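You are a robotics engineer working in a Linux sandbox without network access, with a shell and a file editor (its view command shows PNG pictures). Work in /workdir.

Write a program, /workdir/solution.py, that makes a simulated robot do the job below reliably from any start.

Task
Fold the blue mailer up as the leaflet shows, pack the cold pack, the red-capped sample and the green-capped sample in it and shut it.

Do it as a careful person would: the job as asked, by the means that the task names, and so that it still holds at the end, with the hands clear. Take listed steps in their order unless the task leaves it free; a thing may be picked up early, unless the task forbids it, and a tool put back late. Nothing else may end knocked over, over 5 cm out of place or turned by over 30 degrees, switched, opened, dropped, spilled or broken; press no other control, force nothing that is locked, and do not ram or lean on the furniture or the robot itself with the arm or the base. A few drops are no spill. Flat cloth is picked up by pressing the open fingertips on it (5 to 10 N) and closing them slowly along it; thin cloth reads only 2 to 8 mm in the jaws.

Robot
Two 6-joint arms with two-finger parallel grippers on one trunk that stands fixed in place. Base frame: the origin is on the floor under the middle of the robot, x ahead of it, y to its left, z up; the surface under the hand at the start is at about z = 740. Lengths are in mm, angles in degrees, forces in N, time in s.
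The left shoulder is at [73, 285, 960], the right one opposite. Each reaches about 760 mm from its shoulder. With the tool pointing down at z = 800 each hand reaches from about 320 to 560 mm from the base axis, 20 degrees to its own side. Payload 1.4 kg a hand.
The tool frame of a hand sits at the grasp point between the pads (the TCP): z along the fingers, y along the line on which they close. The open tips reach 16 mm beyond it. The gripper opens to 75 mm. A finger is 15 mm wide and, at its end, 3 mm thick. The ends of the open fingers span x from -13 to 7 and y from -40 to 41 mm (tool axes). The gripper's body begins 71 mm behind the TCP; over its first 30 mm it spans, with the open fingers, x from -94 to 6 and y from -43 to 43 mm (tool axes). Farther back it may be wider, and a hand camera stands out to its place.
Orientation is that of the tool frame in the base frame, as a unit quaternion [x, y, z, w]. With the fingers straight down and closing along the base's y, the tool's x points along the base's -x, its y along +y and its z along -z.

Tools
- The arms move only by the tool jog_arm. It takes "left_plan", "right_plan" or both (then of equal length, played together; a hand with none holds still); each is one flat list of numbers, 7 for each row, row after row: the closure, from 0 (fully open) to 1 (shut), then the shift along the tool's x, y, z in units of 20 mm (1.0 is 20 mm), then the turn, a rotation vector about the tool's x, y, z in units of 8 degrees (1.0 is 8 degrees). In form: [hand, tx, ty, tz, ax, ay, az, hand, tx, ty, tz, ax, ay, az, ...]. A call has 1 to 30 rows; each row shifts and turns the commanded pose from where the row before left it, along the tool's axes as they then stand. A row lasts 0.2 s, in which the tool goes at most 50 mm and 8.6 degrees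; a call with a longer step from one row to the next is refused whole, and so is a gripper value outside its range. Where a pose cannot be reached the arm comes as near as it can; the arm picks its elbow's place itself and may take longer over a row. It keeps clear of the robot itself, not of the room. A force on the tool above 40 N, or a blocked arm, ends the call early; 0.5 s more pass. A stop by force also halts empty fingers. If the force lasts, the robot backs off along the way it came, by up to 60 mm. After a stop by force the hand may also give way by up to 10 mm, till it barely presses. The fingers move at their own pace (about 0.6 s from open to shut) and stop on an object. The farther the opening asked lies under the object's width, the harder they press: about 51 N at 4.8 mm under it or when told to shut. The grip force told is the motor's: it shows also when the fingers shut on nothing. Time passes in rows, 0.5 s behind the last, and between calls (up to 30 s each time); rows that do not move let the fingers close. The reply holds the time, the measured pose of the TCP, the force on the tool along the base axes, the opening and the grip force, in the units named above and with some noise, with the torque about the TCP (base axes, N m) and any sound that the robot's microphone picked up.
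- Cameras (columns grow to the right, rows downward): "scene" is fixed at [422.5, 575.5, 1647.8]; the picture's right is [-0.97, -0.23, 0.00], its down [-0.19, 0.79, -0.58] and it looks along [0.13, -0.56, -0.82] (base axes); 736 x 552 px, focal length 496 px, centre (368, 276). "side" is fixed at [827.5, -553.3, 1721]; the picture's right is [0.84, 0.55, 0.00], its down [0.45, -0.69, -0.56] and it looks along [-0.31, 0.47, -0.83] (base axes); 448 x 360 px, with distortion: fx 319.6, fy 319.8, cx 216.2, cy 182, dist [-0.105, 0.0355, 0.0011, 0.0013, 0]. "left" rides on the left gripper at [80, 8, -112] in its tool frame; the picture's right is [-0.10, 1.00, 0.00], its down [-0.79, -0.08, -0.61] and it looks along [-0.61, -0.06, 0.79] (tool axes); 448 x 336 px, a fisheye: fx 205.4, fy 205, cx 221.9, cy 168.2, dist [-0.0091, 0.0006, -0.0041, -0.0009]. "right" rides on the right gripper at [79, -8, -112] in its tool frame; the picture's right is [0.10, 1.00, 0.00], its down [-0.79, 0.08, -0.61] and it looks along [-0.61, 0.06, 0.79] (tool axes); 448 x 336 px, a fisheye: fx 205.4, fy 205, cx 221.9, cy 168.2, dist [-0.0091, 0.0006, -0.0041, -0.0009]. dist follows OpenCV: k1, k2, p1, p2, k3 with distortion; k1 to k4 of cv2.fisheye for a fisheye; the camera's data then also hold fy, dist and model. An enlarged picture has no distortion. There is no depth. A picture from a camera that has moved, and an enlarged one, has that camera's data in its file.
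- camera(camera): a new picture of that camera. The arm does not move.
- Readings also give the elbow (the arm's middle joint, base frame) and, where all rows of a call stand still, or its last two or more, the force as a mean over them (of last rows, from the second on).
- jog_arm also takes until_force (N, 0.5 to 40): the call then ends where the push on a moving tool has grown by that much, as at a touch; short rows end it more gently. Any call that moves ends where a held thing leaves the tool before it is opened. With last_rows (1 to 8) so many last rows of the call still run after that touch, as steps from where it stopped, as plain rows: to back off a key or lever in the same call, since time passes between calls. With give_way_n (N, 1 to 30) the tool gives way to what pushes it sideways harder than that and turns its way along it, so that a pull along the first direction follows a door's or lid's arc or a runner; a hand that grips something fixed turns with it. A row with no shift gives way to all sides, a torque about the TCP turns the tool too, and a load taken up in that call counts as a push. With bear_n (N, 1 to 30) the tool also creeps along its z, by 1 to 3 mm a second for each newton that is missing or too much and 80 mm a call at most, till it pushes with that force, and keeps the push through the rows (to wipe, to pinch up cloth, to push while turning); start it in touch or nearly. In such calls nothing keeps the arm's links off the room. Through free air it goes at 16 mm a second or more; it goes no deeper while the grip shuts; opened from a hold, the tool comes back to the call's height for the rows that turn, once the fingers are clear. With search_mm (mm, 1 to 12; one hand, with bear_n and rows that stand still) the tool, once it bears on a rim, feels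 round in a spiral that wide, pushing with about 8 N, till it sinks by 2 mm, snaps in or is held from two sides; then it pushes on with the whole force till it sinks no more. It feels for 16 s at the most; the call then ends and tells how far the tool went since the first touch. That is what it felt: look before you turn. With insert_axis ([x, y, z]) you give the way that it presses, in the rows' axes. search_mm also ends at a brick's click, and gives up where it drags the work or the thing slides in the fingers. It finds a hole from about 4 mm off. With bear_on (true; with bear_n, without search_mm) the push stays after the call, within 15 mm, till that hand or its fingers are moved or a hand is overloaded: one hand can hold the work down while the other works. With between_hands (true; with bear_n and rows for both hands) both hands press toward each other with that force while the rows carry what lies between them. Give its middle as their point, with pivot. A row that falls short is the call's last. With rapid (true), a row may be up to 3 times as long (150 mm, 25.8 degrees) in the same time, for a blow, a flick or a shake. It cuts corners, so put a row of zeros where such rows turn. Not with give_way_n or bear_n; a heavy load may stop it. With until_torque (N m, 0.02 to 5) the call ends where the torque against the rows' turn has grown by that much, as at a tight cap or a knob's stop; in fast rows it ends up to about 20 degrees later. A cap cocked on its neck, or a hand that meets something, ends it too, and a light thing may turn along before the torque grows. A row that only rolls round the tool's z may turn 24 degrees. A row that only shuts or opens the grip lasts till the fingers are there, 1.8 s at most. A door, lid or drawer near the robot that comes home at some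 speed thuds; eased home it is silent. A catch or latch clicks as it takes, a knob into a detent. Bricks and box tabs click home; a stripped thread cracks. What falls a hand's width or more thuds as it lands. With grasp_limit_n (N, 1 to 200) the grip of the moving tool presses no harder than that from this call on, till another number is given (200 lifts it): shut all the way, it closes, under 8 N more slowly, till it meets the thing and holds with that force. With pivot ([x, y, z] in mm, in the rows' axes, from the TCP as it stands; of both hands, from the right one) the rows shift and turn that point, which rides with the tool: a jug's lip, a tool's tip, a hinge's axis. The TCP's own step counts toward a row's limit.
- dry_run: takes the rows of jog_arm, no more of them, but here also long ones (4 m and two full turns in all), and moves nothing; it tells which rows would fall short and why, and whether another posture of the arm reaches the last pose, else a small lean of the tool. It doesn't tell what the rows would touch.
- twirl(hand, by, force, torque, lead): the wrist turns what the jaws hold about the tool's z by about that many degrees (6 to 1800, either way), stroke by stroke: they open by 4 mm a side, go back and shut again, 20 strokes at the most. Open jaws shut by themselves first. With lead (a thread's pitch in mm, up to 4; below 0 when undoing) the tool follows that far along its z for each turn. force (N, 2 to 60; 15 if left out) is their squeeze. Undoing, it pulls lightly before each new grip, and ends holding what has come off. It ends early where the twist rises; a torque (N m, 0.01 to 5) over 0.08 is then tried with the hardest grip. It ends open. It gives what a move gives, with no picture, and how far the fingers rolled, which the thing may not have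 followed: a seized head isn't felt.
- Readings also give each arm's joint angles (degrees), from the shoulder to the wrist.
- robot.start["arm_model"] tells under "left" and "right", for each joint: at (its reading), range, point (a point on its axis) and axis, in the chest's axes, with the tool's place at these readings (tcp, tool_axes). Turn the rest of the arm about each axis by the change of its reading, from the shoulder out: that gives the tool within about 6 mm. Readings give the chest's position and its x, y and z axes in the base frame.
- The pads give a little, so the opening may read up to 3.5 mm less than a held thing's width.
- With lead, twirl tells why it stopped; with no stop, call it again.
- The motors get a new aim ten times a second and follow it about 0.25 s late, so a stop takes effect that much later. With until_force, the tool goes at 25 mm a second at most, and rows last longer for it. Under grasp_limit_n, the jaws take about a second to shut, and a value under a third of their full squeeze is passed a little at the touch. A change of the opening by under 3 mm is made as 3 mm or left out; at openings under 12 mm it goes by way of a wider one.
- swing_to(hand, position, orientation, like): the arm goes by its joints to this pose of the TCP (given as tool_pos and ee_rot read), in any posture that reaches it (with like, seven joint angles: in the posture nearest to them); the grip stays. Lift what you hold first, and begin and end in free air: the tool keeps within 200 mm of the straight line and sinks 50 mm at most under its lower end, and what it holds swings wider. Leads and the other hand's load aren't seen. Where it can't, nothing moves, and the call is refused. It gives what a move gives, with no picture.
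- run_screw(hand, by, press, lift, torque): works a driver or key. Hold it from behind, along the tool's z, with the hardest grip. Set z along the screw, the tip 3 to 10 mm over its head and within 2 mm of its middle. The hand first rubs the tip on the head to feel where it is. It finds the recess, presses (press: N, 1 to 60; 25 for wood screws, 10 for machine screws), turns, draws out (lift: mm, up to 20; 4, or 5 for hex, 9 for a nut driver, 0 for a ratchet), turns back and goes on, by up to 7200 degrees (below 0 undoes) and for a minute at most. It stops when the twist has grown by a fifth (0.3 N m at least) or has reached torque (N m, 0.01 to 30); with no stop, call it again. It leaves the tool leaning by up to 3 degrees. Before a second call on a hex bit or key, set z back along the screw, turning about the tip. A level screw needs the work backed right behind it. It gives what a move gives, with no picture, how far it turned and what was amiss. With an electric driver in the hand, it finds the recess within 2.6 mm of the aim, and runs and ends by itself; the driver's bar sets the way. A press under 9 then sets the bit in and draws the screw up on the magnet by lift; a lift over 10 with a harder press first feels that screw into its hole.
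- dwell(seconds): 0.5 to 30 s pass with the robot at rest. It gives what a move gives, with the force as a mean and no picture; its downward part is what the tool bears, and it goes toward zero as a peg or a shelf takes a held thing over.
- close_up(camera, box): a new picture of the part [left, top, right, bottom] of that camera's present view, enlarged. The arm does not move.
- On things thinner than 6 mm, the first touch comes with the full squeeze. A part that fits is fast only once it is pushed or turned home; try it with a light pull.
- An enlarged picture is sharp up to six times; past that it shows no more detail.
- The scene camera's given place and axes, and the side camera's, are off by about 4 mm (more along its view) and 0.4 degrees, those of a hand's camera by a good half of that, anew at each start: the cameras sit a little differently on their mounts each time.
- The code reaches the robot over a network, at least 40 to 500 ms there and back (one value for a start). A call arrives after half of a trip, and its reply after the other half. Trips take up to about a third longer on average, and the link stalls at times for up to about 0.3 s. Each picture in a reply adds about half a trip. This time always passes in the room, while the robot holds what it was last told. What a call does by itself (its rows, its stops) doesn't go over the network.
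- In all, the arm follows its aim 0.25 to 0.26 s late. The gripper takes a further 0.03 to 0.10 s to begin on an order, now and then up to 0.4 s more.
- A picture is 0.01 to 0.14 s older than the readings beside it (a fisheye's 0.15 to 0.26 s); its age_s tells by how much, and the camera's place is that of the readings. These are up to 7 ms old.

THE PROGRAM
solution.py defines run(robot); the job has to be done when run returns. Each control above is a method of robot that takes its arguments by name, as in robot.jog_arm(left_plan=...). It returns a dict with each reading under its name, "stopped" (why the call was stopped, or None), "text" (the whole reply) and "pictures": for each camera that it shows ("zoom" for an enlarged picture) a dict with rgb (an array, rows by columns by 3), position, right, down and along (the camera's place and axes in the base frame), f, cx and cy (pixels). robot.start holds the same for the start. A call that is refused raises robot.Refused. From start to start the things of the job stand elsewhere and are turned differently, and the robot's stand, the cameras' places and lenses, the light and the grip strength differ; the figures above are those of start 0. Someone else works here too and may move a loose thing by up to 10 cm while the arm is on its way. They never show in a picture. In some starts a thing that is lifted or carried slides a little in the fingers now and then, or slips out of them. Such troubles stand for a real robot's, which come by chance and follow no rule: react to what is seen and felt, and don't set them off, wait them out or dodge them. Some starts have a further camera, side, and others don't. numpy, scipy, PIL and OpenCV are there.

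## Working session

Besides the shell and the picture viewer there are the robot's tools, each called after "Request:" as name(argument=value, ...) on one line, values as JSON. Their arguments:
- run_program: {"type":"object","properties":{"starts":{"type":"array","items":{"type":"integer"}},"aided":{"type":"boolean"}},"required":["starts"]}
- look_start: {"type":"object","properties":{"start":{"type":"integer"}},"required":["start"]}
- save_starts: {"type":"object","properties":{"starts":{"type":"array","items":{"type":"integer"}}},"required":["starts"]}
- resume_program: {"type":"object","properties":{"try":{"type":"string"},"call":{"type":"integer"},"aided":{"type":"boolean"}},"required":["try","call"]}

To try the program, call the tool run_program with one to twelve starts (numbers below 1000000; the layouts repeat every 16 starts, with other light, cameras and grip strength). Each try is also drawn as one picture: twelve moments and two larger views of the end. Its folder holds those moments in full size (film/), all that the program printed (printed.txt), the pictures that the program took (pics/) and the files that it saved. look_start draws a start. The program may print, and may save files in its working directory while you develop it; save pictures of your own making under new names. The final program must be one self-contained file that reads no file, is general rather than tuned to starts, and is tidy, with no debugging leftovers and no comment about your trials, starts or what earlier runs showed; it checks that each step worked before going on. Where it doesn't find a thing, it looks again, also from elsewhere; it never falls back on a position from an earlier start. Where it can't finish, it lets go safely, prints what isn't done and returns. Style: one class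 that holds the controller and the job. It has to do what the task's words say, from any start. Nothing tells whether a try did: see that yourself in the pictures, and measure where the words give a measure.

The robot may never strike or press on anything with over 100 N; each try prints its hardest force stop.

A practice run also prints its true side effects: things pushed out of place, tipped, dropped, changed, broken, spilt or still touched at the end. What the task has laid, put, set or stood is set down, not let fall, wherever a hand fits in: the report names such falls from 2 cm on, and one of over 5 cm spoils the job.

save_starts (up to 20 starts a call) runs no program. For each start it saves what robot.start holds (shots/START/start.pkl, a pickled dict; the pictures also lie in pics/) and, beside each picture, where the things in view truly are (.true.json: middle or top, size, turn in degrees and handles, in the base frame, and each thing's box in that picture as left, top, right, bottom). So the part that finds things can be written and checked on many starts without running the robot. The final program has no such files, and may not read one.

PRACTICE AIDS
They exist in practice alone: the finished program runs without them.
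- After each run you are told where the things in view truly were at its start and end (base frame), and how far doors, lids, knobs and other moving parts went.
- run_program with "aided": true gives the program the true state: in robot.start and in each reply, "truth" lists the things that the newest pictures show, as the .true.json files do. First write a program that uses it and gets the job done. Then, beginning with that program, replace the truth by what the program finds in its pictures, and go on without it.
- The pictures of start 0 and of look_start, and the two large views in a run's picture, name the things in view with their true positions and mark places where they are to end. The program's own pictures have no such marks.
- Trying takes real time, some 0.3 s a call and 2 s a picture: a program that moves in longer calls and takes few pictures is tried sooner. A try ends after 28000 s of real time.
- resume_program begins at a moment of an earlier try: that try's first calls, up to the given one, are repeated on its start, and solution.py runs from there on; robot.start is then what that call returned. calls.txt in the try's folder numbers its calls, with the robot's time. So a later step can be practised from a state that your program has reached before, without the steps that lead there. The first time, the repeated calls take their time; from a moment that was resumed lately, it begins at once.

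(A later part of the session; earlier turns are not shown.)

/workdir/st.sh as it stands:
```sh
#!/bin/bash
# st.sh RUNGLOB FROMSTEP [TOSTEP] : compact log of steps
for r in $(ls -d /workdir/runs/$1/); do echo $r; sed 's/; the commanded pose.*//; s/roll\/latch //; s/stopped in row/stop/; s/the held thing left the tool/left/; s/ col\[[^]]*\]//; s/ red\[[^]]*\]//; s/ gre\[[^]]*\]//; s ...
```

```bash
cd /workdir && cat src/f_shut.py
```

```text
    # Shutting the lid

    def on_wing(self, hand, lid, fold, share=0):
        """The aim of a hand on a wing's upper edge, bearing a share of the lid's spring. The hands lean differently, so
        that their wrists pass each other."""
        side, folds, lean = SIDE[hand], {"back": 89, "lid": lid, ("wing", SIDE[hand]): fold}, 37.5 + 4.5 * SIDE[hand]
        (Q, shift), across = lie(("wing", side), folds), lie("lid", folds)[0][:, 0]
        R, place = tool(Q @ vec(-cos(lean), -side * sin(lean), 0), Q[:, 1] * side), shift + Q @ vec(210.5, 136 * side, 0)
        return self.at(place, R, 0, -UP * share * crease(12, lid) / max(40, 62 - place[0]), across * side * crease(6, fold) * (share > 0))

    def on_tuck(self, hand, lid, tuck, lid_torque=0, tuck_torque=0):
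        """The aim of a hand on the tuck flap's side, loading the lid's crease and the flap's with these torques."""
        Q, shift = lie("tuck", {"back": 90, "lid": lid, "tuck": tuck})
        R, force = tool(Q @ vec(-sin(72), -SIDE[hand] * cos(72), 0), Q[:, 1] * SIDE[hand]), UP * (tuck_torque - lid_torque) / (121 * sin(lid))
        return self.at(shift + Q @ vec(301.5, 58 * SIDE[hand], 0), R, 0, force, -LEFT * tuck_torque - np.cross(Q[:, 0] * 46, force))

    def fold_wings(self):
        """Pinch both wings, draw the box between the hands, fold the wings, and tip the lid till the walls catch them."""
        lid = self.folds["lid"] + self.folds["back"] - 89
        self.take(HANDS, lambda hand: self.on_wing(hand, lid, 0), 36)
        self.centre, self.yaw = vec(*SHUT_PLACE, TABLE), 0.0
        self.move(40, {hand: [self.on_wing(hand, 0, 0)] for hand in HANDS})
        self.look()
        self.move(40, {hand: [self.on_wing(hand, 0, fold, share=.5) for fold in np.linspace(0, 94, 15)] for hand in HANDS})
        self.move(40, {hand: between(partial(self.on_wing, hand), (0, 94, .5), (42, 97, .5)) for hand in HANDS})
        self.folds.update({"back": 89, "lid": 42, ("wing", 1): 92, ("wing", -1): 92})
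        self.look({"lid": (21, 42, 51)})
        if self.folds["lid"] < 32:
            raise RuntimeError("the wings do not go in between the walls")

    def leave_wing(self, hand):
        self.go(hand, 40, self.on_wing(hand, 42, 91))
        self.let_go(hand, 14)
        aside = self.shifted(hand, (0, 80 * SIDE[hand], 15))
        self.go(hand, 150, aside._replace(axes=about(Y, 25) @ aside.axes))

    def anchor(self, hand):
        """Hold the box down by the top of a side wall, beside the lid."""
        R = side_tool(SIDE[hand], 40, pitch=10)

        def on_wall(y, up, force=0):
            return self.at((44, y * SIDE[hand], 76 + extent(R, UP) + up), R, force=-force * UP)

        def press():
            self.travel(hand, on_wall(115, 18))
            self.go(hand, 40, on_wall(100, 10), on_wall(98, 5), on_wall(91.5, 3), on_wall(91.5, 0), on_wall(91.5, 0, 12))

        self.until(lambda: norm(self.pose(hand)[0] - on_wall(93, -3).tip) < 9, press, "the box cannot be held down")

    def crease_lid(self):
        """Take the lid over by the tuck flap, crease it with the wings inside, and give the flap a first bend."""
        hand, other = HANDS[::-1]
        on_tuck = partial(self.on_tuck, hand)

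        def bend():
            lid, tuck = self.folds["lid"], self.folds["tuck"]
            self.anchor(other)
            if not .8 < self.opening(hand) < 7:
                self.take([hand], lambda _: on_tuck(lid, tuck), 40)
            self.braced(hand, 35, *between(on_tuck, (lid, tuck, crease(12, lid, 44), 0), (min(lid, 55), 20, 0, 280), (34, 47, -150, 330)))
            self.wait(5)
            self.braced(hand, 35, *between(on_tuck, (34, 47, -150, 330), (46, 24, 100, 0)))
            self.let_go(hand, 40)
            self.inspect(hand, {"lid": (24, 44, 72), "tuck": (0, 20, 45)})

        self.go(other, 40, self.on_wing(other, 42, 94, share=1))
        self.leave_wing(hand)
        self.take([hand], lambda _: on_tuck(41, 0), 40)
        self.go(hand, 40, on_tuck(42, 0, 220))
        self.leave_wing(other)
        self.inspect(other, {"lid": (30, 42, 51)})
        self.go(hand, 35, *between(on_tuck, (42, 0, 220), (70, 0, 380)))
        self.folds["lid"] = 70
        self.look({"lid": (52, 70, 79)}, other)
        self.until(lambda: self.folds["tuck"] > 12, bend, "the tuck flap does not bend")

    def crease_tuck(self):
        """Fold the tuck flap over by its edge, with the sloping backs of the shut fingers."""
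        hand, other = HANDS[::-1]

        def on_edge(lid, tuck, tuck_torque=0, lid_torque=0, clear=0):
            Q, shift = lie("tuck", {"back": 90, "lid": lid, "tuck": tuck})
            R, normal = about(Y, -np.interp(lid + tuck, (70, 155), (12, 36))) @ DOWN, tuck_torque / 65
            along = np.clip((normal * (65 + 121 * cos(tuck)) - lid_torque) / (121 * sin(tuck) + 1), -normal, 3 * normal)
            place = shift + Q @ vec(320.5, -64 * SIDE[hand], -1.5) + R @ vec(16.3 + .74 * clear, 0, 11.8 - .67 * clear)
            return self.at(place, R, 0, Q[:, 2] * normal - Q[:, 0] * along)

        def push():
            lid, tuck = self.folds["lid"], self.folds["tuck"]
            self.travel(hand, on_edge(lid, tuck, clear=22))
            self.anchor(other)
            self.go(hand, 40, on_edge(lid, tuck, clear=2))
            self.braced(hand, 35, *between(on_edge, (lid, tuck, 0, 0), (lid + 1, tuck + 3, 120, 150), (lid + 2, tuck + 18, 190, 150),
                                           (48, max(60, tuck + 22), 210, 150), (48, 85, 210, 100), (46, 111, 220, 0)))
            self.wait(3)
            self.braced(hand, 35, *(on_edge(46, tuck, 220 * max(0, tuck - 70) / 38, clear=(108 - tuck) * .15)
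                                    for tuck in np.linspace(108, 50, 8)))
            self.inspect(hand, {"lid": (24, 46, 72), "tuck": (9, 63, 84)})

        self.until(lambda: self.folds["tuck"] > 48, push, "the tuck flap does not stay folded")

    def shut_lid(self):
        """With one finger on the tuck flap and one on the lid, steer the flap in behind the front wall; press the lid home."""
        hand, other = HANDS[::-1]

        def spanning(pitch):
            across = vec(cos(pitch), 0, sin(pitch))
            return across, np.cross(across, LEFT), turn(across * -32 * SIDE[hand]) @ tool(np.cross(LEFT, across), LEFT * SIDE[hand])

        def astride(lid, tuck, pitch, tuck_torque=0, lid_torque=0, spare=75, up=0):
            folds = {"back": 89, "lid": lid, "tuck": tuck}
            (L, origin), (Q, shift), (across, above, R) = lie("lid", folds), lie("tuck", folds), spanning(pitch)
            place = shift + Q @ vec(293.5, -50 * SIDE[hand], -1.5)
            gap = min(75, spare - (1.5 + (place - origin) @ L[:, 2]) / (across @ L[:, 2]))
            return self.at(place + across * gap / 2 + above * (up + 3), R, gap, Q[:, 2] * tuck_torque / 38 + L[:, 2] * lid_torque / 97)

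        def on_lid(lid, force, pitch, gap):
            (L, origin), (across, above, R) = lie("lid", {"back": 89, "lid": lid}), spanning(pitch)
            return self.at(origin + L @ vec(231.5, -50 * SIDE[hand], -1.5) - across * gap / 2 + 3 * above, R, gap, L[:, 2] * force)

        def steer(lid, tuck):
            self.anchor(other)
            self.travel(hand, astride(lid, tuck, 20, up=40))
            self.go(hand, 60, astride(lid, tuck, 20, up=8))
            keys = ((lid, tuck, 20, 0, 0, 75), (lid, tuck + 3, 20, 60, 0, 75), (lid + 1, 85, 22, 130, 0, 75), (lid + 1, 100, 25, 165, 0, 60),
                    (lid + 1, 113, 30, 200, 0, 20), (lid + 1, 113, 30, 200, 0, 0), (lid + 6, 113, 35, 200, 250, 0),
                    (60, 113, 42, 200, 300, 0), (68, 112, 48, 190, 330, 0))
            for pair in zip(keys, keys[1:]):
                self.braced(hand, 35, *between(astride, *pair))
            gap = self.goal[hand].gap
            self.braced(hand, 35, *between(on_lid, (68, 3.5, 48, gap), (69, 3.5, 35, gap + 14), (70, 3.5, 20, 72), (78, 4, 20, 72)))
            self.folds.update(lid=78, tuck=100)
            self.go(other, 40, self.shifted(other), self.shifted(other, (0, 25 * SIDE[other], 20)))
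            self.park(other)

        def shut():
            if self.folds["lid"] < 68:
                steer(self.folds["lid"], self.folds["tuck"])
            else:
                self.travel(hand, on_lid(self.folds["lid"] - 10, 0, 20, 72))
            self.go(hand, 35, *between(on_lid, (self.folds["lid"], 4, 20, 72), (90, 7, 20, 72), (90, 12, 20, 72)))
            self.wait(8)
            self.lift_off(hand, 40)
            self.inspect(hand, {"lid": (36, 90, 96), "tuck": (54, 90, 114)})

        self.until(lambda: self.folds["back"] + self.folds["lid"] > 173, shut, "the lid does not stay shut")
        if self.folds["tuck"] < 78:
            raise RuntimeError("the tuck flap is not inside the box")

    # The job

    def steps(self):
        return (("find the mailer and the things", self.survey), ("slide the blank into reach", self.slide),
                ("raise the front wall", self.raise_front), ("fold the ears", self.fold_ears),
                ("raise the side walls", self.raise_sides), ("raise the back wall", self.raise_back),
                ("roll the inner walls", self.roll_sides), ("pack the three things", self.pack),
                ("fold the wings", self.fold_wings), ("crease the lid", self.crease_lid),
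                ("fold the tuck flap", self.crease_tuck), ("shut the lid", self.shut_lid))

    def withdraw(self):
        """Put back a carried thing, let go of the card and take the hands away, as far as that can be done."""
        def release(hand):
            gap, backs = min(75, self.opening(hand) + 16), range(0, 121, 15)
            aims = [self.shifted(hand, back=back, gap=gap) for back in backs]
            self.let_go(hand, gap, backs[np.minimum(np.minimum(self.clearance(hand, aims), 8), 9 * self.solve(hand, aims)[1]).argmax()])

        with suppress(RuntimeError, self.robot.Refused):
            if self.load:
                hand, above, down = self.load
                self.travel(hand, above, 120, 40)
                self.go(hand, 40, down)
        for act in (release, self.park):
            for hand in HANDS:
                with suppress(RuntimeError, self.robot.Refused):
                    act(hand)

    def run(self):
        steps = self.steps()
        for k, (_, step) in enumerate(steps):
            try:
                step()
            except (RuntimeError, ValueError, self.robot.Refused) as trouble:
                self.withdraw()
                print(f"Stopped because {trouble}. Not done:", ", ".join(name for name, _ in steps[k:]))
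                return
        print("The mailer is folded, packed and shut.")


def run(robot):
    Mailer(robot).run()
```

```bash
cd /workdir && ./st.sh '114_start242' 8
```

```text
/workdir/runs/114_start242/
1100 ==== 8 fold the wings
1106 approach/travel l[64 164 186] e[0 -2 2] g36
1111 approach/travel r[54 -152 180] e[-9 9 -8] g37
1111 LOOK fold_wings/take/approach [0.69 0.57 0.57 0.57] d[0.3 -0.4] -0.3 lbe 84/90 rt 83/90
1115 fold_wings/take l[63 134 151] e[-1 -2 1] g36 r[48 -128 141] e[-15 8 -9] g37
1118 take/pinch l[63 134 149] e[-0 -2 -2] g2 r[51 -128 139] e[-12 8 -11] g2 lw=4 lt=86 rw=-7 box[368 -72 742 -2 0]
1120 wait 0.6 [2.3 2.3]
1124 fold_wings l[60 136 149] e[-4 0 -2] g2 r[53 -126 139] e[-11 10 -11] g2 lid=-2 lw=2 rw=-4 box[450 -26 742 -3 0]
1124 LOOK fold_wings [0.72] d[0.8 1.0] -0.1 lbe 83/90 rt 83/90
1132 fold_wings l[15 87 150] e[-1 3 -1] g2 r[-1 -79 142] e[-17 6 -10] g2 tuck=-3 lw=102 rw=84 box[439 -11 742 -11 0]
1135 fold_wings l[-25 76 108] e[-2 -6 8] g2 F[0 0 -1] r[-38 -86 97] e[-15 -4 -3] g3 F[0 0 -1] lw=106 rw=88 box[440 -21 747 -11 3]
1135 LOOK fold_wings [0.43 0.18 0.05 0.08] d[-9.8 -5.5] -0.2 lid 39/-2? lw 92/106 rfe 79/90 rt 83/90
1135 saved s9 474
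1135 ==== 9 crease the lid
1140 crease_lid l[-25 84 100] e[-2 -0 -0] g2 F[0 0 -3] lw=93 rw=90 box[436 -25 743 -9 1]
1142 crease_lid/leave_wing r[-34 -97 98] e[-11 -10 -3] g3 lw=97 rw=88 box[418 -37 742 -18 0]
1144 >> right hand OOR: row 8 (row 8: the arm would meet the robot's body; short by 4.0 mm and 0.0 degrees)
1147 leave_wing/let_go r[-67 -86 113] e[-1 0 -0] g14 lid=40 box[422 -35 741 -16 0]
1147 leave_wing/let_go r[-67 -86 113] e[-1 0 -0] g14
1148 >> right hand OOR: row 2 (row 2: the arm would meet the robot's body; short by 6.0 mm and 2.0 degrees)
1151 crease_lid/leave_wing r[-66 -167 128] e[0 0 1] g14 tuck=-1
1151 crease_lid/leave_wing r[-66 -167 128] e[0 0 1] g14
1158 approach/travel r[-76 -71 231] e[0 1 -1] g41
1158 LOOK crease_lid/take/approach [0.71 0.71 0.70 0.70] d[2.0 2.6] -0.1 lbe 83/90
1162 approach/travel r[-76 -71 233] e[1 1 -0] g41
1162 LOOK crease_lid/take/approach [0.82] d[2.0 2.8] 0.2 lbe 83/90
1165 crease_lid/take r[-48 -59 199] e[0 -1 -2] g41
1168 take/pinch r[-47 -59 196] e[1 -1 -4] g2
1170 wait 0.6 [2.3 2.3]
1171 crease_lid r[-49 -58 195] e[1 -0 -4] g2 F[0 0 -3] B=91 tuck=1
1171 FAIL 9 RuntimeError('the left hand cannot reach [415.  61. 840.]') [('crease_lid', 1390), ('leave_wing', 1352), ('go', 462), ('move', 58), ('move', 436), ('rows', 42
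1174 release/let_go l[-28 83 96] e[-3 -7 -5] g18 lw=88
1177 release/let_go r[-68 -67 221] e[1 1 1] g18 lid=20 lw=82 rw=82 box[419 -36 741 -17 0]
```

```bash
cd /workdir && ./st.sh '114_start255' 8; ./st.sh '114_start241' 8
```

```text
/workdir/runs/114_start255/
1033 ==== 8 fold the wings
1039 approach/travel l[60 168 174] e[-2 2 -10] g36
1044 approach/travel r[63 -159 188] e[-0 1 -0] g36
1044 LOOK fold_wings/take/approach [0.70 0.61 0.62 0.63] d[1.1 0.9] 0.2 lt 84/91
1049 fold_wings/take l[59 139 141] e[-4 3 -9] g36 r[63 -134 152] e[1 2 1] g36
1052 take/pinch l[59 138 138] e[-3 2 -12] g2 r[63 -134 148] e[0 2 -2] g2 box[387 71 741 2 0]
1053 wait 0.6 [2.2 2.4]
1057 fold_wings l[61 139 139] e[-3 3 -11] g2 r[61 -133 149] e[-3 3 -2] g2 lid=-2 box[462 -20 742 0 0]
1057 LOOK fold_wings [0.76] d[3.5 0.2] -0.1 lt 83/91
1066 fold_wings l[13 85 141] e[-3 0 -10] g2 r[15 -84 149] e[-2 0 -2] g2 lw=95 rw=92 box[464 -17 742 -2 0]
1069 fold_wings l[-28 86 90] e[-5 4 -11] g2 F[0 0 -1] r[-25 -78 100] e[-2 4 -1] g2 F[0 0 -1] rw=98 rt=88 box[461 -15 742 1 0]
1069 LOOK fold_wings [0.68 0.10 0.06 0.03] d[-2.3 -3.8] -0.4 lid 42/-2? lfe 83/90 lt 83/91 rw 92/98
1069 saved s9 432
1069 ==== 9 crease the lid
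1074 crease_lid l[-26 90 89] e[-3 5 -12] g2 F[0 0 -3] lw=92 box[458 -14 742 3 0]
1075 crease_lid/leave_wing r[-23 -82 100] e[-0 5 -0] g2 rw=91 box[456 -15 741 2 0]
1078 leave_wing/let_go r[-67 -86 112] e[-0 1 -1] g14 lid=39 rw=88
1080 crease_lid/leave_wing r[-67 -164 128] e[-1 3 0] g14
1086 approach/travel r[-76 -71 234] e[-0 0 1] g38 B=91
1086 LOOK crease_lid/take/approach [0.71 0.73] d[-0.1 0.3] 0.9 lfe 83/90 lt 83/91
1090 crease_lid/take r[-49 -58 198] e[-1 -0 -2] g38
1094 take/pinch r[-48 -57 199] e[0 1 -1] g2
1095 wait 0.6 [2.2 2.4]
1097 crease_lid r[-49 -56 198] e[1 2 -0] g2 F[0 0 -3] tuck=2
1098 crease_lid/leave_wing l[-26 91 89] e[-3 4 -11] g2 lw=90 box[452 -10 741 4 0]
1101 leave_wing/let_go l[-73 91 95] e[-5 4 -11] g14
1103 crease_lid/leave_wing l[-75 169 110] e[-7 2 -11] g14
1107 LOOK crease_lid [0.73] d[1.7 -0.4] -0.0 lid 41/40 lt 83/91
1113 crease_lid r[-97 -56 126] e[-2 2 -6] g2 F[0 0 -3] lid=70 tuck=-2 box[454 -10 741 4 0]
1113 LOOK crease_lid [0.69 0.69 0.69 0.69] d[0.2 -2.3] -0.0 lid 71/70 lfe 82/90
1119 press/travel l[37 118 86] e[-7 3 -10] g0
1122 anchor/press l[7 123 6] e[-37 32 -73] g0 F[0 0 -12]
1124 travel/lift_off l[36 99 71] e[-8 7 -22] g0 F=90 box[455 -14 741 3 0]
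1126 press/travel l[37 118 80] e[-7 3 -16] g0
1129 anchor/press l[12 121 11] e[-32 30 -68] g0 F[0 0 -12]
1131 travel/lift_off l[38 98 72] e[-6 6 -21] g0
1133 press/travel l[39 118 80] e[-5 3 -17] g0
1136 anchor/press l[11 121 10] e[-33 30 -69] g0 F[0 0 -12]
1136 FAIL 9 RuntimeError('the box cannot be held down') [('crease_lid', 1395), ('until', 850), ('bend', 1377), ('anchor', 1368), ('until', 852)]
1140 release/let_go l[36 107 71] e[-7 4 -17] g16 box[456 -20 741 2 0]
1143 release/let_go r[-122 -66 142] e[-0 0 1] g18 lid=52 tuck=2
/workdir/runs/114_start241/
883 ==== 8 fold the wings
890 approach/travel l[63 169 182] e[-1 3 -2] g37
894 approach/travel r[62 -159 187] e[-1 1 -1] g36
894 LOOK fold_wings/take/approach [0.87] d[0.3 -1.6] -0.3 lt 84/90
896 fold_wings/take l[62 138 147] e[-1 2 -3] g37 r[63 -136 152] e[-1 0 1] g36
899 take/pinch l[63 139 147] e[-1 3 -4] g2 r[63 -136 149] e[0 0 -2] g2
900 wait 0.6 [2.5 2.5]
905 fold_wings l[65 141 147] e[1 5 -3] g2 r[60 -133 149] e[-4 3 -2] g2 lw=2 rw=-2 box[440 -35 742 -4 0]
905 LOOK fold_wings [0.80] d[1.3 -0.6] 0.0 lt 84/90
912 fold_wings l[16 85 148] e[-0 0 -3] g2 r[17 -85 149] e[0 -0 -2] g2 lw=94 rw=94 box[442 -35 741 -5 0]
915 fold_wings l[-25 83 97] e[-2 0 -3] g2 F[0 0 -1] r[-24 -80 99] e[-1 2 -2] g2 F[0 0 -1] lw=96 rw=97
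915 LOOK fold_wings [0.74] d[-1.2 -1.0] 0.9 lid 40/-1? lt 84/90 rw 92/97
915 saved s9 417
915 ==== 9 crease the lid
917 crease_lid l[-25 86 96] e[-2 1 -4] g2 F[0 0 -3] lw=94 box[439 -35 741 -4 0]
918 crease_lid/leave_wing r[-25 -85 97] e[-2 2 -3] g2 rw=90
921 leave_wing/let_go r[-65 -84 116] e[1 3 3] g14 lid=39 rw=88
922 crease_lid/leave_wing r[-67 -165 126] e[-0 1 -1] g14
929 approach/travel r[-76 -70 234] e[-0 2 1] g38 F=90 B=91
929 LOOK crease_lid/take/approach [0.82] d[0.4 -0.5] 0.7 lt 84/90
931 crease_lid/take r[-50 -56 199] e[-2 2 -2] g38
934 take/pinch r[-47 -54 201] e[1 4 1] g2
935 wait 0.6 [2.5 2.2]
936 crease_lid r[-49 -54 201] e[1 4 2] g2 F[0 0 -3] tuck=2
937 crease_lid/leave_wing l[-25 87 97] e[-2 -0 -3] g2 lw=91
940 leave_wing/let_go l[-72 92 99] e[-4 5 -7] g14 lw=88
942 crease_lid/leave_wing l[-68 169 118] e[-0 3 -3] g14
945 LOOK crease_lid [0.81] d[3.0 -0.8] 0.4 lid 40/40 lt 83/89
950 crease_lid r[-98 -55 126] e[-2 3 -5] g2 F[0 0 -3] lid=71 tuck=-3
950 LOOK crease_lid [0.68 0.68 0.68 0.68] d[1.3 -2.5] -0.4 lid 69/71
956 press/travel l[42 118 91] e[-2 3 -5] g0
959 anchor/press l[41 99 73] e[-3 8 -5] g0 F[0 0 -12]
963 crease_lid/bend r[-53 -51 187] e[-1 7 5] g3 F[0 0 7] l[40 99 73] e[-4 8 -5] g0 F[0 0 -12] lid=32 tuck=46 rt=86 box[438 -39 744 -4 2]
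968 wait 5 [0.0 2.5] lid=21 tuck=33 lw=82 rw=82 box[514 -33 777 -5 30]
970 crease_lid/bend r[-63 -47 206] e[6 11 31] g2 F[0 0 -1] l[19 119 16] e[-25 27 -63] g0 F[0 0 -12] lid=24 tuck=20 lw=83 rw=84 rt=88 box[510 -32 777 -4 32]
973 bend/let_go r[-111 -71 189] e[-2 1 0] g40 lid=34 lw=87 rw=87 box[507 -35 741 -8 0]
979 LOOK crease_lid/bend [0.13 0.40 0.94] d[1.8 0.1] 0.0 lid 35/34 tuck 18/18 lt 83/90
979 saved s10 446
979 ==== 10 fold the tuck flap
979 FAIL 10 RuntimeError('the right hand cannot reach [432.  57. 950.]') [('crease_tuck', 1420), ('until', 850), ('push', 1410), ('travel', 577), ('go', 462), ('move', 58
987 release/let_go l[-41 118 100] e[-3 1 -7] g16 box[511 -55 741 -6 0]
989 release/let_go r[-39 -293 146] e[-1 2 -4] g56
```

```bash
cd /workdir && cat src/a_geometry.py
```

```text
"""Fold the blue mailer, pack the cold pack and both samples in it, and shut it.

Lengths are in mm, angles in degrees, forces in N and torques in N mm. The box frame has its origin on the table under
the middle of the mailer's floor, x toward the lid, y to the left and z up. The arms are soft, so each aim carries the
wrench that the hand is to exert there, and the command is set beyond the aim by as much as that wrench bends the arm.
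"""
import re
from collections import namedtuple
from contextlib import suppress
from functools import lru_cache, partial
from operator import itemgetter

import cv2
import numpy as np
from numpy.linalg import norm
from scipy.optimize import least_squares
from scipy.spatial import cKDTree
from scipy.spatial.transform import Rotation

HANDS = ("left", "right")
SIDE = {"left": 1, "right": -1}
OTHER = {"left": "right", "right": "left"}
TABLE = 740.0
Aim = namedtuple("Aim", "tip axes gap wrench", defaults=(0, np.zeros(6)))


def vec(*values):
    return np.array(values, float)


def unit(v):
    return v / (norm(v, axis=-1, keepdims=True) + 1e-12)


def dot(a, b):
    return np.sum(a * b, -1)


def cos(degrees):
    return np.cos(np.radians(degrees))


def sin(degrees):
    return np.sin(np.radians(degrees))


def turn(v):
    """Rotation matrix of a rotation vector in degrees."""
    return cv2.Rodrigues(np.radians(v))[0]


def turn_of(R):
    """Rotation vector, in degrees, of a matrix or a stack of them."""
    return np.degrees(Rotation.from_matrix(R).as_rotvec())


def about(axis, degrees):
    """Rotation, or a stack of them, about a coordinate axis."""
    i, j = (axis + 1) % 3, (axis + 2) % 3
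    R = np.zeros(np.shape(degrees) + (3, 3))
    R[..., axis, axis] = 1
    R[..., i, i] = R[..., j, j] = cos(degrees)
    R[..., j, i], R[..., i, j] = sin(degrees), -sin(degrees)
    return R


def apply(R, v):
    return (R @ np.asarray(v, float)[..., None])[..., 0]


def between(make, *keys):
    """The aims that a function makes of values running evenly from each key to the next."""
    keys = np.array(keys, float)
    return [make(*(a + (b - a) * t)) for a, b in zip(keys, keys[1:]) for t in np.linspace(0, 1, 6)[1:]]


X, Y, Z = 0, 1, 2
AHEAD, LEFT, UP = np.eye(3)
DOWN = np.diag([-1.0, 1.0, -1.0])
TIP = vec(0, 0, 16)

# The arm with its upper arm upright and its forearm and tool pointing ahead.
JOINT_AXES = (Z, Y, Y, Y, Z, X)
LINKS = vec([20, 0, 41], [0, 0, 264], [245, 0, 60], [74, 0, 0], [35.3, 0, 0], [131, 0, -44])
FLANGE = vec([0, 0, 1], [0, 1, 0], [-1, 0, 0])
LOW, HIGH = vec(-148, -88, -88, -88, -88, -118), vec(148, 118, 85, 88, 88, 118)
STIFFNESS = np.radians(vec(80, 80, 80, 10, 10, 10) * 1000)
# An arm's errors: joint offsets, shift and turn of its base, shift and turn of its camera, wrist sag and backlash.
USUAL_ERRORS = np.r_[np.zeros(18), .6, .18, .05, .08]
ERROR_SPREAD = np.r_[[3] * 6, [6] * 3, [1] * 3, [4] * 3, [.3] * 3, .4, .06, .04, .04]
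BACKLASH = [19, 20, 20, 21, 21, 21]
USUAL_FRICTION = vec(.22, .9, .55, .5, .5, .45)
# The hand's corners must stay ahead of the trunk's beam or above it, and away from the shoulder.
BEAM_FRONT, BEAM_TOP, SHOULDER_RADIUS = 186, 892, 95
SHOULDER = {hand: vec(60, 300 * SIDE[hand], 960) for hand in HANDS}
CORNERS = vec([0, -35, 0], [0, 35, 0], [82, 0, -130], *[[x, y, -90] for x in (-94, 6) for y in (-43, 43)])

# Where the box stands best for folding (to either side of the middle) and for shutting.
WORK_PLACE, SHUT_PLACE = vec(415, 60), vec(450, -25)
# The things to pack: length, width and height.
PACK, RED, GREEN = "cold pack", "red-capped sample", "green-capped sample"
SIZES = {PACK: (90, 52, 16), RED: (88, 46, 17), GREEN: (88, 46, 17)}
CARRIER = {PACK: "left", RED: "right", GREEN: "right"}
CARRY_PITCH, GRIP = 27, vec(-7, 0, 7)
SEEN = .52
# The words on their labels: middle, length and height.
LABELS = {PACK: (("COLD", 0, 13, 68, 17.5), ("PACK", 0, -13.3, 66, 17)),
          RED: (("SAMPLE", -8, 11.3, 43, 8), ("HAND", -8, 0, 31, 8), ("PUMP", -8, -11.3, 31, 8)),
          GREEN: (("SAMPLE", -8, 11.3, 43, 8), ("ELECTRIC", -8, 0, 43, 6.5), ("PUMP", -8, -11.3, 31, 8))}

# Postures from which a hand overlooks the box, and those from which it views the flat blank: the place in the box frame
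# (y toward the hand's own side), rise, roll and pitch.
PARKED, LOOKOUT = (0, 285, 150, 55, -10, 30), (-40, 235, 210, 65, 10, 20)
POSTURES = ((-40, 130, 130, 85, -20, 10), (-90, 170, 80, 60, 0, 10), (-70, 40, 100, 80, 0, 0), (-110, 30, 110, 65, -80, 10),
            (10, 90, 120, 85, 35, 10), (-80, 90, 100, 90, 0, 30), (20, 230, 90, 80, -50, 15), (-60, 40, 170, 70, -70, 30),
            (0, -10, 100, 70, 15, 5), (50, 150, 90, 60, -25, 0), (-80, 150, 150, 50, 0, 20), (-10, 290, 100, 90, -70, 20))


def forward(hand, q):
    """Nominal tool place and axes at joint angles (or a stack of them), with each joint's place and axis."""
    p, R, joints = SHOULDER[hand] - LINKS[0, 2] * UP + 0 * q[..., :3], np.eye(3), []
    for i, axis in enumerate(JOINT_AXES):
        R = R @ about(axis, q[..., i])
        joints.append((p, R[..., axis]))
        p = p + R @ LINKS[i]
    return p, R @ FLANGE, joints


def inverse(hand, p, R):
    """Nominal joint angles of a tool pose (or a stack of them), and by how many degrees they keep within reach."""
    wrist = p - apply(R, (44, 0, 166.3)) - SHOULDER[hand]
    yaw = np.degrees(np.arctan2(wrist[..., 1], wrist[..., 0]))
    M = about(Z, -yaw) @ R @ FLANGE.T
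    pitch = (np.degrees(np.arctan2(-M[..., 2, 0], M[..., 0, 0])) + 115) % 360 - 115
    sway = np.degrees(np.arcsin(np.clip(M[..., 1, 0], -1, 1)))
    roll = np.degrees(np.arctan2(-M[..., 1, 2], M[..., 1, 1]))
    out, up = norm(wrist[..., :2], axis=-1) - 20 - 74 * cos(pitch), wrist[..., 2] + 74 * sin(pitch)
    upper, fore = norm(LINKS[1]), norm(LINKS[2])
    stretch = (out ** 2 + up ** 2 - upper ** 2 - fore ** 2) / (2 * upper * fore)
    bend = np.degrees(np.arccos(np.clip(stretch, -1, 1)))
    shoulder = np.degrees(np.arctan2(out, up) - np.arctan2(fore * sin(bend), upper + fore * cos(bend)))
    elbow = bend - np.degrees(np.arctan2(LINKS[2, 0], LINKS[2, 2]))
    q = np.stack([yaw, shoulder, elbow, pitch - shoulder - elbow, sway, roll], -1)
    room = np.minimum(np.minimum(q - LOW, HIGH - q).min(-1), bend - 12 - 500 * np.maximum(stretch - 1, 0))
    return q, room


def levers(hand, q):
    """Torque at each joint for each unit of force and torque at the fingertips."""
    p, R, joints = forward(hand, q)
    tip = p + apply(R, TIP)
    return np.stack([np.concatenate([np.cross(axis, tip - place), axis], -1) for place, axis in joints], -2)


def sag(hand, q):
    """How the gripper's weight loads the wrist's joints."""
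    p, R, joints = forward(hand, q)
    weight, load = p + apply(R, (-40, 0, -90)), np.zeros(q.shape)
    for i in (3, 4):
        load[..., i] = dot(np.cross(weight - joints[i][0], -UP), joints[i][1]) / 150
    return load


def tool(along, camera):
    """Tool axes with the fingers along one direction and the camera toward another."""
    z = unit(vec(*along))
    x = unit(vec(*camera) - z * (vec(*camera) @ z))
    return np.array([x, np.cross(z, x), z]).T


def side_tool(side, rise, roll=0, pitch=0):
    """Tool axes that come in from one side at this rise; roll turns the camera inward, pitch points the fingers ahead."""
    return about(Y, -pitch) @ about(X, -side * (90 - rise)) @ about(Z, side * roll) @ DOWN


def extent(R, direction):
    """How far the shut fingertips stand out from their middle in a direction."""
    return 5.75 * abs(R[:, 0] @ direction) + 2 * abs(R[:, 1] @ direction)


@lru_cache(None)
def hand_balls(hand, gap):
    """The gripper as balls (x, y, z, radius) in tool axes, from the fingertips."""
    balls = [(x, y, -90, 13) for x in np.linspace(-84, -4, 6) for y in np.linspace(-33, 33, 5)]
    balls += [(-44, 0, z, 30) for z in range(-116, -190, -18)]
    balls += [(x, 8 * SIDE[hand], -130, 7) for x in range(-10, 70, 10)] + [(82, 8 * SIDE[hand], -130, 17)]
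    for back in (1, 7, 14, 22, 31, 41, 51, 61, 70):
        blade, half = np.interp(back, (0, 51, 61, 68), (-5.5, -52, -70, -95)), np.interp(back, (0, 29, 71), (1.5, 3, 11.5))
        for x in np.linspace(blade + half, 6 - half, 2 + int(-blade / 11)):
            balls += [(x, finger * (gap / 2 + half), -back, half) for finger in (1, -1)]
    return np.array(balls)


# The blank as it lies flat: each panel's parent, its crease (a point and the axis) and its outline, counterclockwise.
PANELS = {
    "floor": (None, None, None, [(-61.5, -98.3), (61.5, -98.3), (61.5, 98.3), (-61.5, 98.3)]),
    "front": ("floor", (-61.5, 0), (0, 1), [(-61.5, 95.6), (-134.4, 95.6), (-134.4, 11), (-126.6, 7.8), (-123.4, 0),
                                            (-126.6, -7.8), (-134.4, -11), (-134.4, -95.6), (-61.5, -95.6)]),
    "back": ("floor", (61.5, 0), (0, -1), [(61.5, -95.6), (134.5, -95.6), (134.5, 95.6), (61.5, 95.6)]),
    "lid": ("back", (134.5, 0), (0, -1), [(134.5, -88), (255.5, -88), (255.5, 88), (134.5, 88)]),
    "tuck": ("lid", (255.5, 0), (0, -1), [(255.5, -83.6), (300, -83.6), (316, -77), (322.4, -61), (322.4, 61), (316, 77),
                                          (300, 83.6), (255.5, 83.6)]),
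    **{(name, side): (parent if parent in ("floor", "front", "back", "lid") else (parent, side), (0, y * side), (side, 0),
                      [(u, v * side) for u, v in outline[::side]])
       for side in (1, -1) for name, parent, y, outline in (
           ("front ear", "front", 95, [(-65, 95), (-69, 152.4), (-116, 152.4), (-130.4, 127.6), (-132.8, 95)]),
           ("back ear", "back", 95, [(132.8, 95), (130.4, 127.6), (116, 152.4), (69, 152.4), (65, 95)]),
           ("wing", "lid", 88, [(248.8, 88), (226.8, 152.4), (189.6, 152.4), (167, 135.6), (151, 119.6), (142, 105.6),
                                (138.4, 88)]),
           ("outer", "floor", 98.3, [(62.8, 98.3), (62.8, 171.3), (-62.8, 171.3), (-62.8, 98.3)]),
           ("top", "outer", 171.3, [(60, 171.3), (60, 178), (-60, 178), (-60, 171.3)]),
           ("inner", "top", 178, [(59, 178), (56, 250), (44, 250), (44, 253), (21, 253), (21, 250), (-21, 250), (-21, 253),
                                  (-44, 253), (-44, 250), (-56, 250), (-59, 178)]))}}
NAMES = list(PANELS)
CHART_CORNER = vec(-140, -260)


def lie(panel, folds):
    """Rotation and shift that take a panel's middle plane from the flat blank to its place in the box frame."""
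    parent, point, axis, _ = PANELS[panel]
    if parent is None:
        return np.eye(3), vec(0, 0, 1.5)
    R, shift = lie(parent, folds)
    Q, point = turn(vec(*axis, 0) * folds.get(panel, 0)), vec(*point, 0)
    return R @ Q, shift + R @ (point - Q @ point)


def folded(folds):
    """The rotations and the shifts of all panels."""
    return tuple(map(np.array, zip(*(lie(panel, folds) for panel in NAMES))))


def crease(stiffness, angle, rest=0):
    """Torque that holds a crease at an angle."""
    return stiffness * max(0, min(angle - rest, .38 * angle + 3.5))


def chart():
    """A map of the flat blank, in millimetres, of the panel that each point belongs to."""
    owner = np.full((520, 470), -1, np.int16)
    for k, panel in enumerate(NAMES):
        cv2.fillPoly(owner, [np.round((PANELS[panel][3] - CHART_CORNER - .5) * 8).astype(np.int32)], k, shift=3)
    return owner


CHART = chart()


def owner(points):
    cell = np.clip(points[..., :2] - CHART_CORNER, 0, (469, 519)).astype(int)
    return CHART[cell[..., 1], cell[..., 0]]


def rims(spacing=7):
    """Points along all outlines: their panels, places, outward directions, and whether the card is cut there."""
    found = []
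    for k, panel in enumerate(NAMES):
        corners = [vec(*corner, 0) for corner in PANELS[panel][3]]
        joined = [i for i, name in enumerate(NAMES) if name == PANELS[panel][0] or PANELS[name][0] == panel]
        for a, b in zip(corners, corners[1:] + corners[:1]):
            count, out = round(norm(b - a) / spacing), unit(np.cross(b - a, UP))
            for i in range(count):
                point = a + (b - a) * (i + .5) / count
                found.append((k, point, out, owner(point + 2 * out) not in joined))
    return tuple(map(np.array, zip(*found)))


RIM_PANEL, RIM_POINT, RIM_OUT, RIM_CUT = rims()
FACE_POINT = np.array([p for p in np.mgrid[-131:322:9, -247:250:9, 0:1].reshape(3, -1).T if owner(p) >= 0], float)
FACE_PANEL = owner(FACE_POINT)


def first_hit(eye, points, turns, shifts):
    """Where the rays from an eye to points first meet a panel, as a share of the way there; infinite if nowhere."""
    start, way = np.einsum("kji,kj->ki", turns, eye - shifts)[:, None], (points - eye) @ turns
    share = -start[..., 2] / (way[..., 2] + 1e-9)
    met = (owner(start + share[..., None] * way) == np.arange(len(NAMES))[:, None]) & (share > 0)
    return np.where(met, share, np.inf).min(0)


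def footprint(name):
    """Points that cover a thing's place on the table, from its middle."""
    return np.mgrid[-.5:.5:13j, -.5:.5:7j, 0:1].reshape(3, -1).T * SIZES[name]


@lru_cache(None)
def lettering(name):
    """A thing's label as a picture, two cells to the millimetre."""
    sheet = np.zeros((241, 241), np.float32)
    for word, u, v, length, height in LABELS[name]:
        letters = cv2.putText(np.zeros((120, 700), np.uint8), word, (20, 100), cv2.FONT_HERSHEY_SIMPLEX, 3, 1, 12)
        left, top, wide, high = cv2.boundingRect(letters)
        letters = cv2.resize(np.float32(letters[top:top + high, left:left + wide])[::-1], (round(2 * length), round(2 * height)),
                             interpolation=cv2.INTER_AREA)
        left, top = round(120.5 + 2 * u - length), round(120.5 + 2 * v - height)
        sheet[top:top + len(letters), left:left + len(letters.T)] = letters
    return cv2.GaussianBlur(sheet, (0, 0), 2.2)


@lru_cache(None)
def stencils(name, yaw):
    """Weights, 2 mm to the cell, for a thing's shape against its surroundings, its colour, its label and its lettering."""
    u, v = np.tensordot(about(Z, -yaw)[:2, :2], np.mgrid[-60:61:2, -60:61:2][::-1], 1)
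    length, width, _ = SIZES[name]

    def block(start, end, half, more=0):
        return np.clip((np.minimum(np.minimum(u - start, end - u), half - abs(v)) + more) / 3 + .5, 0, 1)

    parts = [(-length / 2, length / 2, width / 2)] if name == PACK else [(-length / 2, 26, width / 2), (26, length / 2, 10)]
    shape, wider = (np.max([block(*part, more) for part in parts], 0) for more in (0, 6))
    mark = block(*parts[-1], -2)
    label = block(-39, 39, 24) if name == PACK else block(-35, 19, 18)
    letters = sample(lettering(name), np.stack([u, v], -1) * 2 + 120)
    letters = (letters - np.average(letters, weights=label)) * label
    return np.float32([shape / shape.sum() - .8 * (wider - shape) / (wider - shape).sum(), mark / mark.sum(),
                       label / label.sum(), letters / norm(letters) / np.sqrt(label.sum())])


def project(lens, seen):
    """Pixels of points given in a camera's axes."""
    if lens.get("model") == "fisheye":
        radius = norm(seen[..., :2], axis=-1) + 1e-9
        angle = np.minimum(np.arctan2(radius, seen[..., 2]), 1.6)
        scale = angle * np.polyval([*lens["dist"][::-1], 1], angle ** 2) / radius
    else:
        scale = 1 / np.maximum(seen[..., 2], 1)
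    return seen[..., :2] * scale[..., None] * (lens["f"], lens.get("fy", lens["f"])) + (lens["cx"] - .5, lens["cy"] - .5)


def sample(image, pixels):
    """An image's values at rows of pixels; zero outside it."""
    return cv2.remap(image, pixels.astype(np.float32), None, cv2.INTER_LINEAR)
```

```bash
cd /workdir && cat src/b_arms.py
```

```text
class Mailer:
    """The controller of both arms, the tracker of the mailer, and the job."""

    def __init__(self, robot):
        self.robot, self.now, self.sounds = robot, robot.start, ""
        self.errors = {hand: USUAL_ERRORS.copy() for hand in HANDS}
        self.friction = {hand: USUAL_FRICTION.copy() for hand in HANDS}
        self.droop = {hand: np.zeros(6) for hand in HANDS}
        self.command, self.wanted, self.slip, self.goal, self.mount = {}, {}, {}, {}, {}
        self.centre, self.yaw, self.folds = vec(400, 0, TABLE), 0.0, dict.fromkeys(NAMES[1:], 0.0)
        self.near = self.far = self.load = self.calibrated = None
        self.things, self.packed = {}, {}
        for hand in HANDS:
            self.settle(hand, 75)
            (p, R), picture = self.reading(hand), robot.start["pictures"][hand]
            self.mount[hand] = (R.T @ (picture["position"] - p) - TIP,
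                                R.T @ np.array([picture[axis] for axis in ("right", "down", "along")]).T)

    # The arms

    def reading(self, hand):
        return vec(*self.now[hand + "_tool_pos"]), Rotation.from_quat(self.now[hand + "_ee_rot"]).as_matrix()

    def angles(self, hand):
        return inverse(hand, *self.reading(hand))[0]

    def opening(self, hand):
        return self.now[hand + "_finger_gap"]

    def model(self, hand, q, slip, errors=None):
        """Where the fingertips and the tool's axes truly are at joint readings q, reached in the directions of slip."""
        e = self.errors[hand] if errors is None else errors
        p, R, _ = forward(hand, q + e[:6] + e[18] * sag(hand, q) - slip * e[BACKLASH])
        Q, middle = turn(e[9:12]), vec(400, 0, TABLE)
        return apply(Q, p + apply(R, TIP) - middle) + middle + e[6:9], Q @ R

    def pose(self, hand):
        return self.model(hand, self.angles(hand), self.slip[hand])

    def solve(self, hand, aims):
        """Joint readings that put a hand at aims, and the room that they leave to its limits and to the trunk."""
        tips, axes, e = np.array([aim.tip for aim in aims]), np.array([aim.axes for aim in aims]), self.errors[hand]
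        Q, middle = turn(e[9:12]), vec(400, 0, TABLE)
        q, room = inverse(hand, (tips - apply(axes, TIP) - middle - e[6:9]) @ Q + middle, Q.T @ axes)
        q = q - e[:6] - e[18] * sag(hand, q)
        p, R, _ = forward(hand, q)
        corners = p[:, None] + (CORNERS + TIP) @ R.transpose(0, 2, 1)
        beam = np.maximum(corners[..., 0] - BEAM_FRONT, corners[..., 2] - BEAM_TOP).min(1)
        shoulder = norm(corners - SHOULDER[hand], axis=2).min(1) - SHOULDER_RADIUS
        return q, np.min([room + 8, inverse(hand, p, R)[1], beam / 2, shoulder / 2], 0)

    def room(self, hand, *aims):
        return self.solve(hand, aims)[1].min()

    def settle(self, hand, gap):
        """Take the measured pose for the commanded one, as the robot does after a stop."""
        self.command[hand], self.wanted[hand], self.slip[hand] = self.reading(hand), self.angles(hand), np.zeros(6)
        self.goal[hand] = Aim(*self.pose(hand), gap)

    def renew_command(self, hand):
        """After a row that fell short the commanded pose is unknown: have it set to the measured one."""
        self.now = self.robot.swing_to(hand=hand, position=self.now[hand + "_tool_pos"], orientation=self.now[hand + "_ee_rot"],
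                                       like=self.now[hand + "_joint angles"])

    def spaced(self, speed, paths):
        """Paths of aims cut into equally many steps, each short enough for one row."""
        last, steps = self.goal, {hand: [] for hand in paths}
        for k in range(max(map(len, paths.values()))):
            ahead = {hand: path[min(k, len(path) - 1)] for hand, path in paths.items()}
            swing = {hand: turn_of(last[hand].axes.T @ ahead[hand].axes) for hand in paths}
            count = max(int(np.ceil(max(norm(ahead[hand].tip - last[hand].tip) / (speed * .2), .5,
                                        norm(ahead[hand].wrench[:3] - last[hand].wrench[:3]) / 2.5,
                                        norm(swing[hand]) / min(6, speed / 5)) - 1e-6)) for hand in paths)
            for hand in paths:
                a, b = last[hand], ahead[hand]
                steps[hand] += [Aim(a.tip + (b.tip - a.tip) * t, a.axes @ turn(swing[hand] * t), a.gap + (b.gap - a.gap) * t,
                                    a.wrench + (b.wrench - a.wrench) * t) for t in np.arange(1, count + 1) / count]
            last = ahead
        return steps

    def rows(self, hand, aims):
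        """One row for each aim, allowing for the wrench and the joints' friction, each with the state that it leaves."""
        q, room = self.solve(hand, aims)
        if room.min() < -4:
            raise RuntimeError(f"the {hand} hand cannot reach {aims[room.argmin()].tip.round()}")
        q = q + apply(levers(hand, q), [aim.wrench for aim in aims]) / STIFFNESS
        wanted, slip, (p, R), rows = self.wanted[hand], self.slip[hand], self.command[hand], []
        for angles, aim in zip(q, aims):
            slip, wanted = np.clip(slip + (angles - wanted) / .15, -1, 1), angles
            beyond = slip * (self.friction[hand] + self.errors[hand][BACKLASH]) + self.droop[hand]
            place, axes, _ = forward(hand, np.clip(angles + beyond, LOW, HIGH))
            shift, swing = R.T @ (place - p), turn_of(R.T @ axes)
            shift, swing = unit(shift) * min(norm(shift), 49), unit(swing) * min(norm(swing), 8.5)
            p, R = p + R @ shift, R @ turn(swing)
            rows.append(([1 - aim.gap / 75, *shift / 20, *swing / 8], (wanted, slip, (p, R), aim)))
        return rows

    def move(self, speed, paths, grip=None, stops=3):
        """Take hands through their paths of aims; after a stop, go on from where they are."""
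        steps = self.spaced(speed, paths)
        plans = {hand: self.rows(hand, aims) for hand, aims in steps.items()}
        count = len(next(iter(plans.values())))
        size = int(np.ceil(count / np.ceil(count / 30)))
        for first in range(0, count, size):
            part = {hand: rows[first:first + size] for hand, rows in plans.items()}
            call = {hand + "_plan": [float(x) for row, _ in rows for x in row] for hand, rows in part.items()}
            self.now = self.robot.jog_arm(**call, **({"grasp_limit_n": grip} if grip else {}))
            self.sounds += "".join(re.findall("heard:.*", self.now["text"]))
            stopped, short = self.now["stopped"], "".join(re.findall("out of reach.*", self.now["text"]))
            if stopped or short:
                row = re.search(r"row (\d+)", stopped or short)
                done = min(count - 1, first + (int(row[1]) - bool(stopped) if row else 0))
                rest = {hand: steps[hand][done:] if hand in steps else [self.goal[hand]] for hand in (HANDS if stopped else steps)}
                for hand, aims in rest.items():
                    if not stopped:
                        self.renew_command(hand)
                    self.settle(hand, aims[0].gap)
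                if stops:
                    return self.move(speed, rest, grip, stops - 1)
                if any(norm(aims[-1].tip - self.goal[hand].tip) > 15 for hand, aims in rest.items()):
                    raise RuntimeError(f"an arm cannot go on ({stopped or short})")
                return
            for hand, rows in part.items():
                self.wanted[hand], self.slip[hand], self.command[hand], self.goal[hand] = rows[-1][1]

    def go(self, hand, speed, *aims, grip=None):
        self.move(speed, {hand: aims}, grip)

    def braced(self, hand, speed, *aims):
        """Move one hand while the other, which holds the box down, takes up its push."""
        held = self.goal[OTHER[hand]]
        self.move(speed, {hand: aims, OTHER[hand]: [held._replace(wrench=np.r_[-.8 * aim.wrench[:2], held.wrench[2:]])
                                                    for aim in aims]})

    def press_to(self, hand, aim, direction):
        """Push harder or softer along a direction until the fingertips are at the aim."""
        direction = self.axes @ direction
        for _ in range(3):
            short = (aim.tip - self.pose(hand)[0]) @ direction
            if abs(short) < 1:
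                break
            lever = levers(hand, self.angles(hand))[:, :3] @ direction
            more = np.clip(short / np.radians(lever @ (lever / STIFFNESS)), -2, 2)
            aim = aim._replace(wrench=aim.wrench + np.r_[direction * more, 0, 0, 0])
            self.braced(hand, 60, aim)

    def wait(self, seconds):
        self.now = self.robot.dwell(seconds=seconds)
        self.sounds += "".join(re.findall("heard:.*", self.now["text"]))

    def pinch(self, aims, grip=30):
        """Shut hands at their aims, and tell whether each has card between its fingers."""
        self.move(40, {hand: [aim] for hand, aim in aims.items()}, grip)
        self.wait(.6)
        return all(.8 < self.opening(hand) < 7 for hand in aims)

    def let_go(self, hand, gap, back=45):
        """Take the load off a hand, open it, and draw it back along its fingers."""
        self.go(hand, 60, self.shifted(hand), *[self.shifted(hand, gap=gap)] * 4, self.shifted(hand, back=back, gap=gap))

    def lift_off(self, hand, height=14):
        self.go(hand, 60, self.shifted(hand), self.shifted(hand, UP * height))

    # Aims and routes

    @property
    def axes(self):
        return about(Z, self.yaw)

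    def at(self, place, axes, gap=0, force=(0, 0, 0), torque=(0, 0, 0), finger=0):
        """An aim given in the box frame; with finger 1 or -1 the place is that of one fingertip."""
        offset = axes[:, 1] * finger * gap / 2
        wrench = np.r_[self.axes @ force, self.axes @ (torque + np.cross(offset, force))]
        return Aim(self.centre + self.axes @ (place - offset), self.axes @ axes, gap, wrench)

    def shifted(self, hand, shift=(0, 0, 0), back=0, gap=None):
        """A hand's present aim without its wrench, shifted in the box's axes and drawn back along the fingers."""
        tip, axes, present, _ = self.goal[hand]
        return Aim(tip + self.axes @ shift - axes[:, 2] * back, axes, present if gap is None else gap)

    def eased(self, hand, aim):
        """An aim, with the fingers leaning away from the shoulder as far as it takes to reach it."""
        axis = unit(np.cross(aim.tip - SHOULDER[hand], UP))
        aims = [aim._replace(axes=turn(axis * lean) @ aim.axes) for lean in range(0, 60, 3)]
        return aims[np.argmax(np.minimum(self.solve(hand, aims)[1], 9))]

    def easiest(self, hand, make, choices):
        """The first choice whose aims are well within reach, or else the one that leaves the most room."""
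        return max(choices, key=lambda choice: min(12, self.room(hand, *make(choice))))

    def balls(self, hand, aims, arm=True):
        """The gripper, and the arm, at each of some aims as balls: their middles and radii."""
        local = [hand_balls(hand, 3 * round(aim.gap / 3)) for aim in aims]
        middles, radii = np.array([aim.tip + ball[:, :3] @ aim.axes.T for aim, ball in zip(aims, local)]), local[0][:, 3]
        if arm:
            joints = forward(hand, self.solve(hand, aims)[0])[2]
            places = [place[:, None] for place, _ in joints[1:5]] + [(joints[4][0] + 78 * joints[4][1])[:, None]]
            share = np.linspace(0, 1, 9)[:, None]
            middles = np.concatenate([middles, *(a + (b - a) * share for a, b in zip(places, places[1:]))], 1)
            radii = np.r_[radii, [40] * 27, [35] * 9]
        return middles, radii

    def clearance(self, hand, aims):
        """How far a hand at each of some aims keeps from the box and the table, and a third as far from the other arm."""
        turns, shifts = folded(self.folds)
        card = self.centre + (apply(turns[FACE_PANEL], FACE_POINT) + shifts[FACE_PANEL]) @ self.axes.T
        middles, radii = self.balls(hand, aims)
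        (others,), other_radii = self.balls(OTHER[hand], [self.goal[OTHER[hand]]])
        gaps = [cKDTree(card).query(middles)[0] - 3 - radii, middles[..., 2] - TABLE - radii]
        for group in (other_radii < 20, other_radii >= 20):
            apart, nearest = cKDTree(others[group]).query(middles)
            gaps.append((apart - other_radii[group][nearest] - radii) / 3)
        return np.min(gaps, (0, 2))

    def leg(self, hand, a, b):
        """Aims from a to b with the joints turning evenly, and the fingertips on a straight line where that is in reach."""
        p, q = self.solve(hand, (a, b))[0]
        shares = np.linspace(0, 1, 2 + int(max(abs(q - p).max() / 6, norm(b.tip - a.tip) / 25)))[1:-1]
        curved = [Aim(*self.model(hand, p + (q - p) * t, np.zeros(6)), a.gap + (b.gap - a.gap) * t) for t in shares] + [b]
        straight = [aim._replace(tip=a.tip + (b.tip - a.tip) * t) for t, aim in zip(shares, curved)] + [b]
        return straight if self.room(hand, *straight) >= min(2, self.room(hand, a, b)) else curved

    def travel(self, hand, aim, speed=250, margin=18):
        """Go through free air to an aim, by the first of several routes that keeps clear of everything."""
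        if self.goal[hand].wrench[2] < -3:
            self.lift_off(hand)
        start, best = self.shifted(hand), (-np.inf, None)
        ends, room = np.minimum(self.clearance(hand, (start, aim)) - 3, margin), min(2, self.room(hand, start, aim))
        for height, out in ((0, 0), (70, 0), (110, 0), (150, 0), (150, 170), (190, 0), (110, 260), (190, 260), (240, 170), (300, 0)):
            over = []
            for end in (start, aim):
                aside = max(0, out - (end.tip - self.centre)[1] * SIDE[hand]) * SIDE[hand] if out else 0
                over.append(self.eased(hand, end._replace(tip=end.tip + (0, aside, max(0, TABLE + height - end.tip[2])))))
            for stops in ([start, *over, aim], [start, over[1], aim], [start, over[0], aim])[:3 if height else 1]:
                route = [step for a, b in zip(stops, stops[1:]) if norm(b.tip - a.tip) > 1 or b is aim
                         for step in self.leg(hand, a, b)]
                tips = np.array([step.tip for step in route])
                needed = np.minimum(*(least + norm(tips - end.tip, axis=1) / 6 for least, end in zip(ends, (start, aim))))
                spare = min((self.clearance(hand, route) - np.minimum(needed, margin)).min(), 6 * (self.room(hand, *route) - room))
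                best = max(best, (spare, route), key=lambda pair: pair[0])
                if spare >= 0:
                    return self.go(hand, speed, *route)
        if best[0] < -12:
            raise RuntimeError(f"the {hand} hand finds no free way to {aim.tip.round()}")
        self.go(hand, speed / 2, *best[1])

    def park(self, hand, posture=PARKED):
        """Put a hand out of the way, where its camera overlooks the box."""
        tip = self.centre + vec(*posture[:3]) * (1, SIDE[hand], 1)
        if norm(tip - self.goal[hand].tip) > 15:
            self.travel(hand, self.eased(hand, Aim(tip, side_tool(SIDE[hand], *posture[3:]), self.goal[hand].gap)))
```

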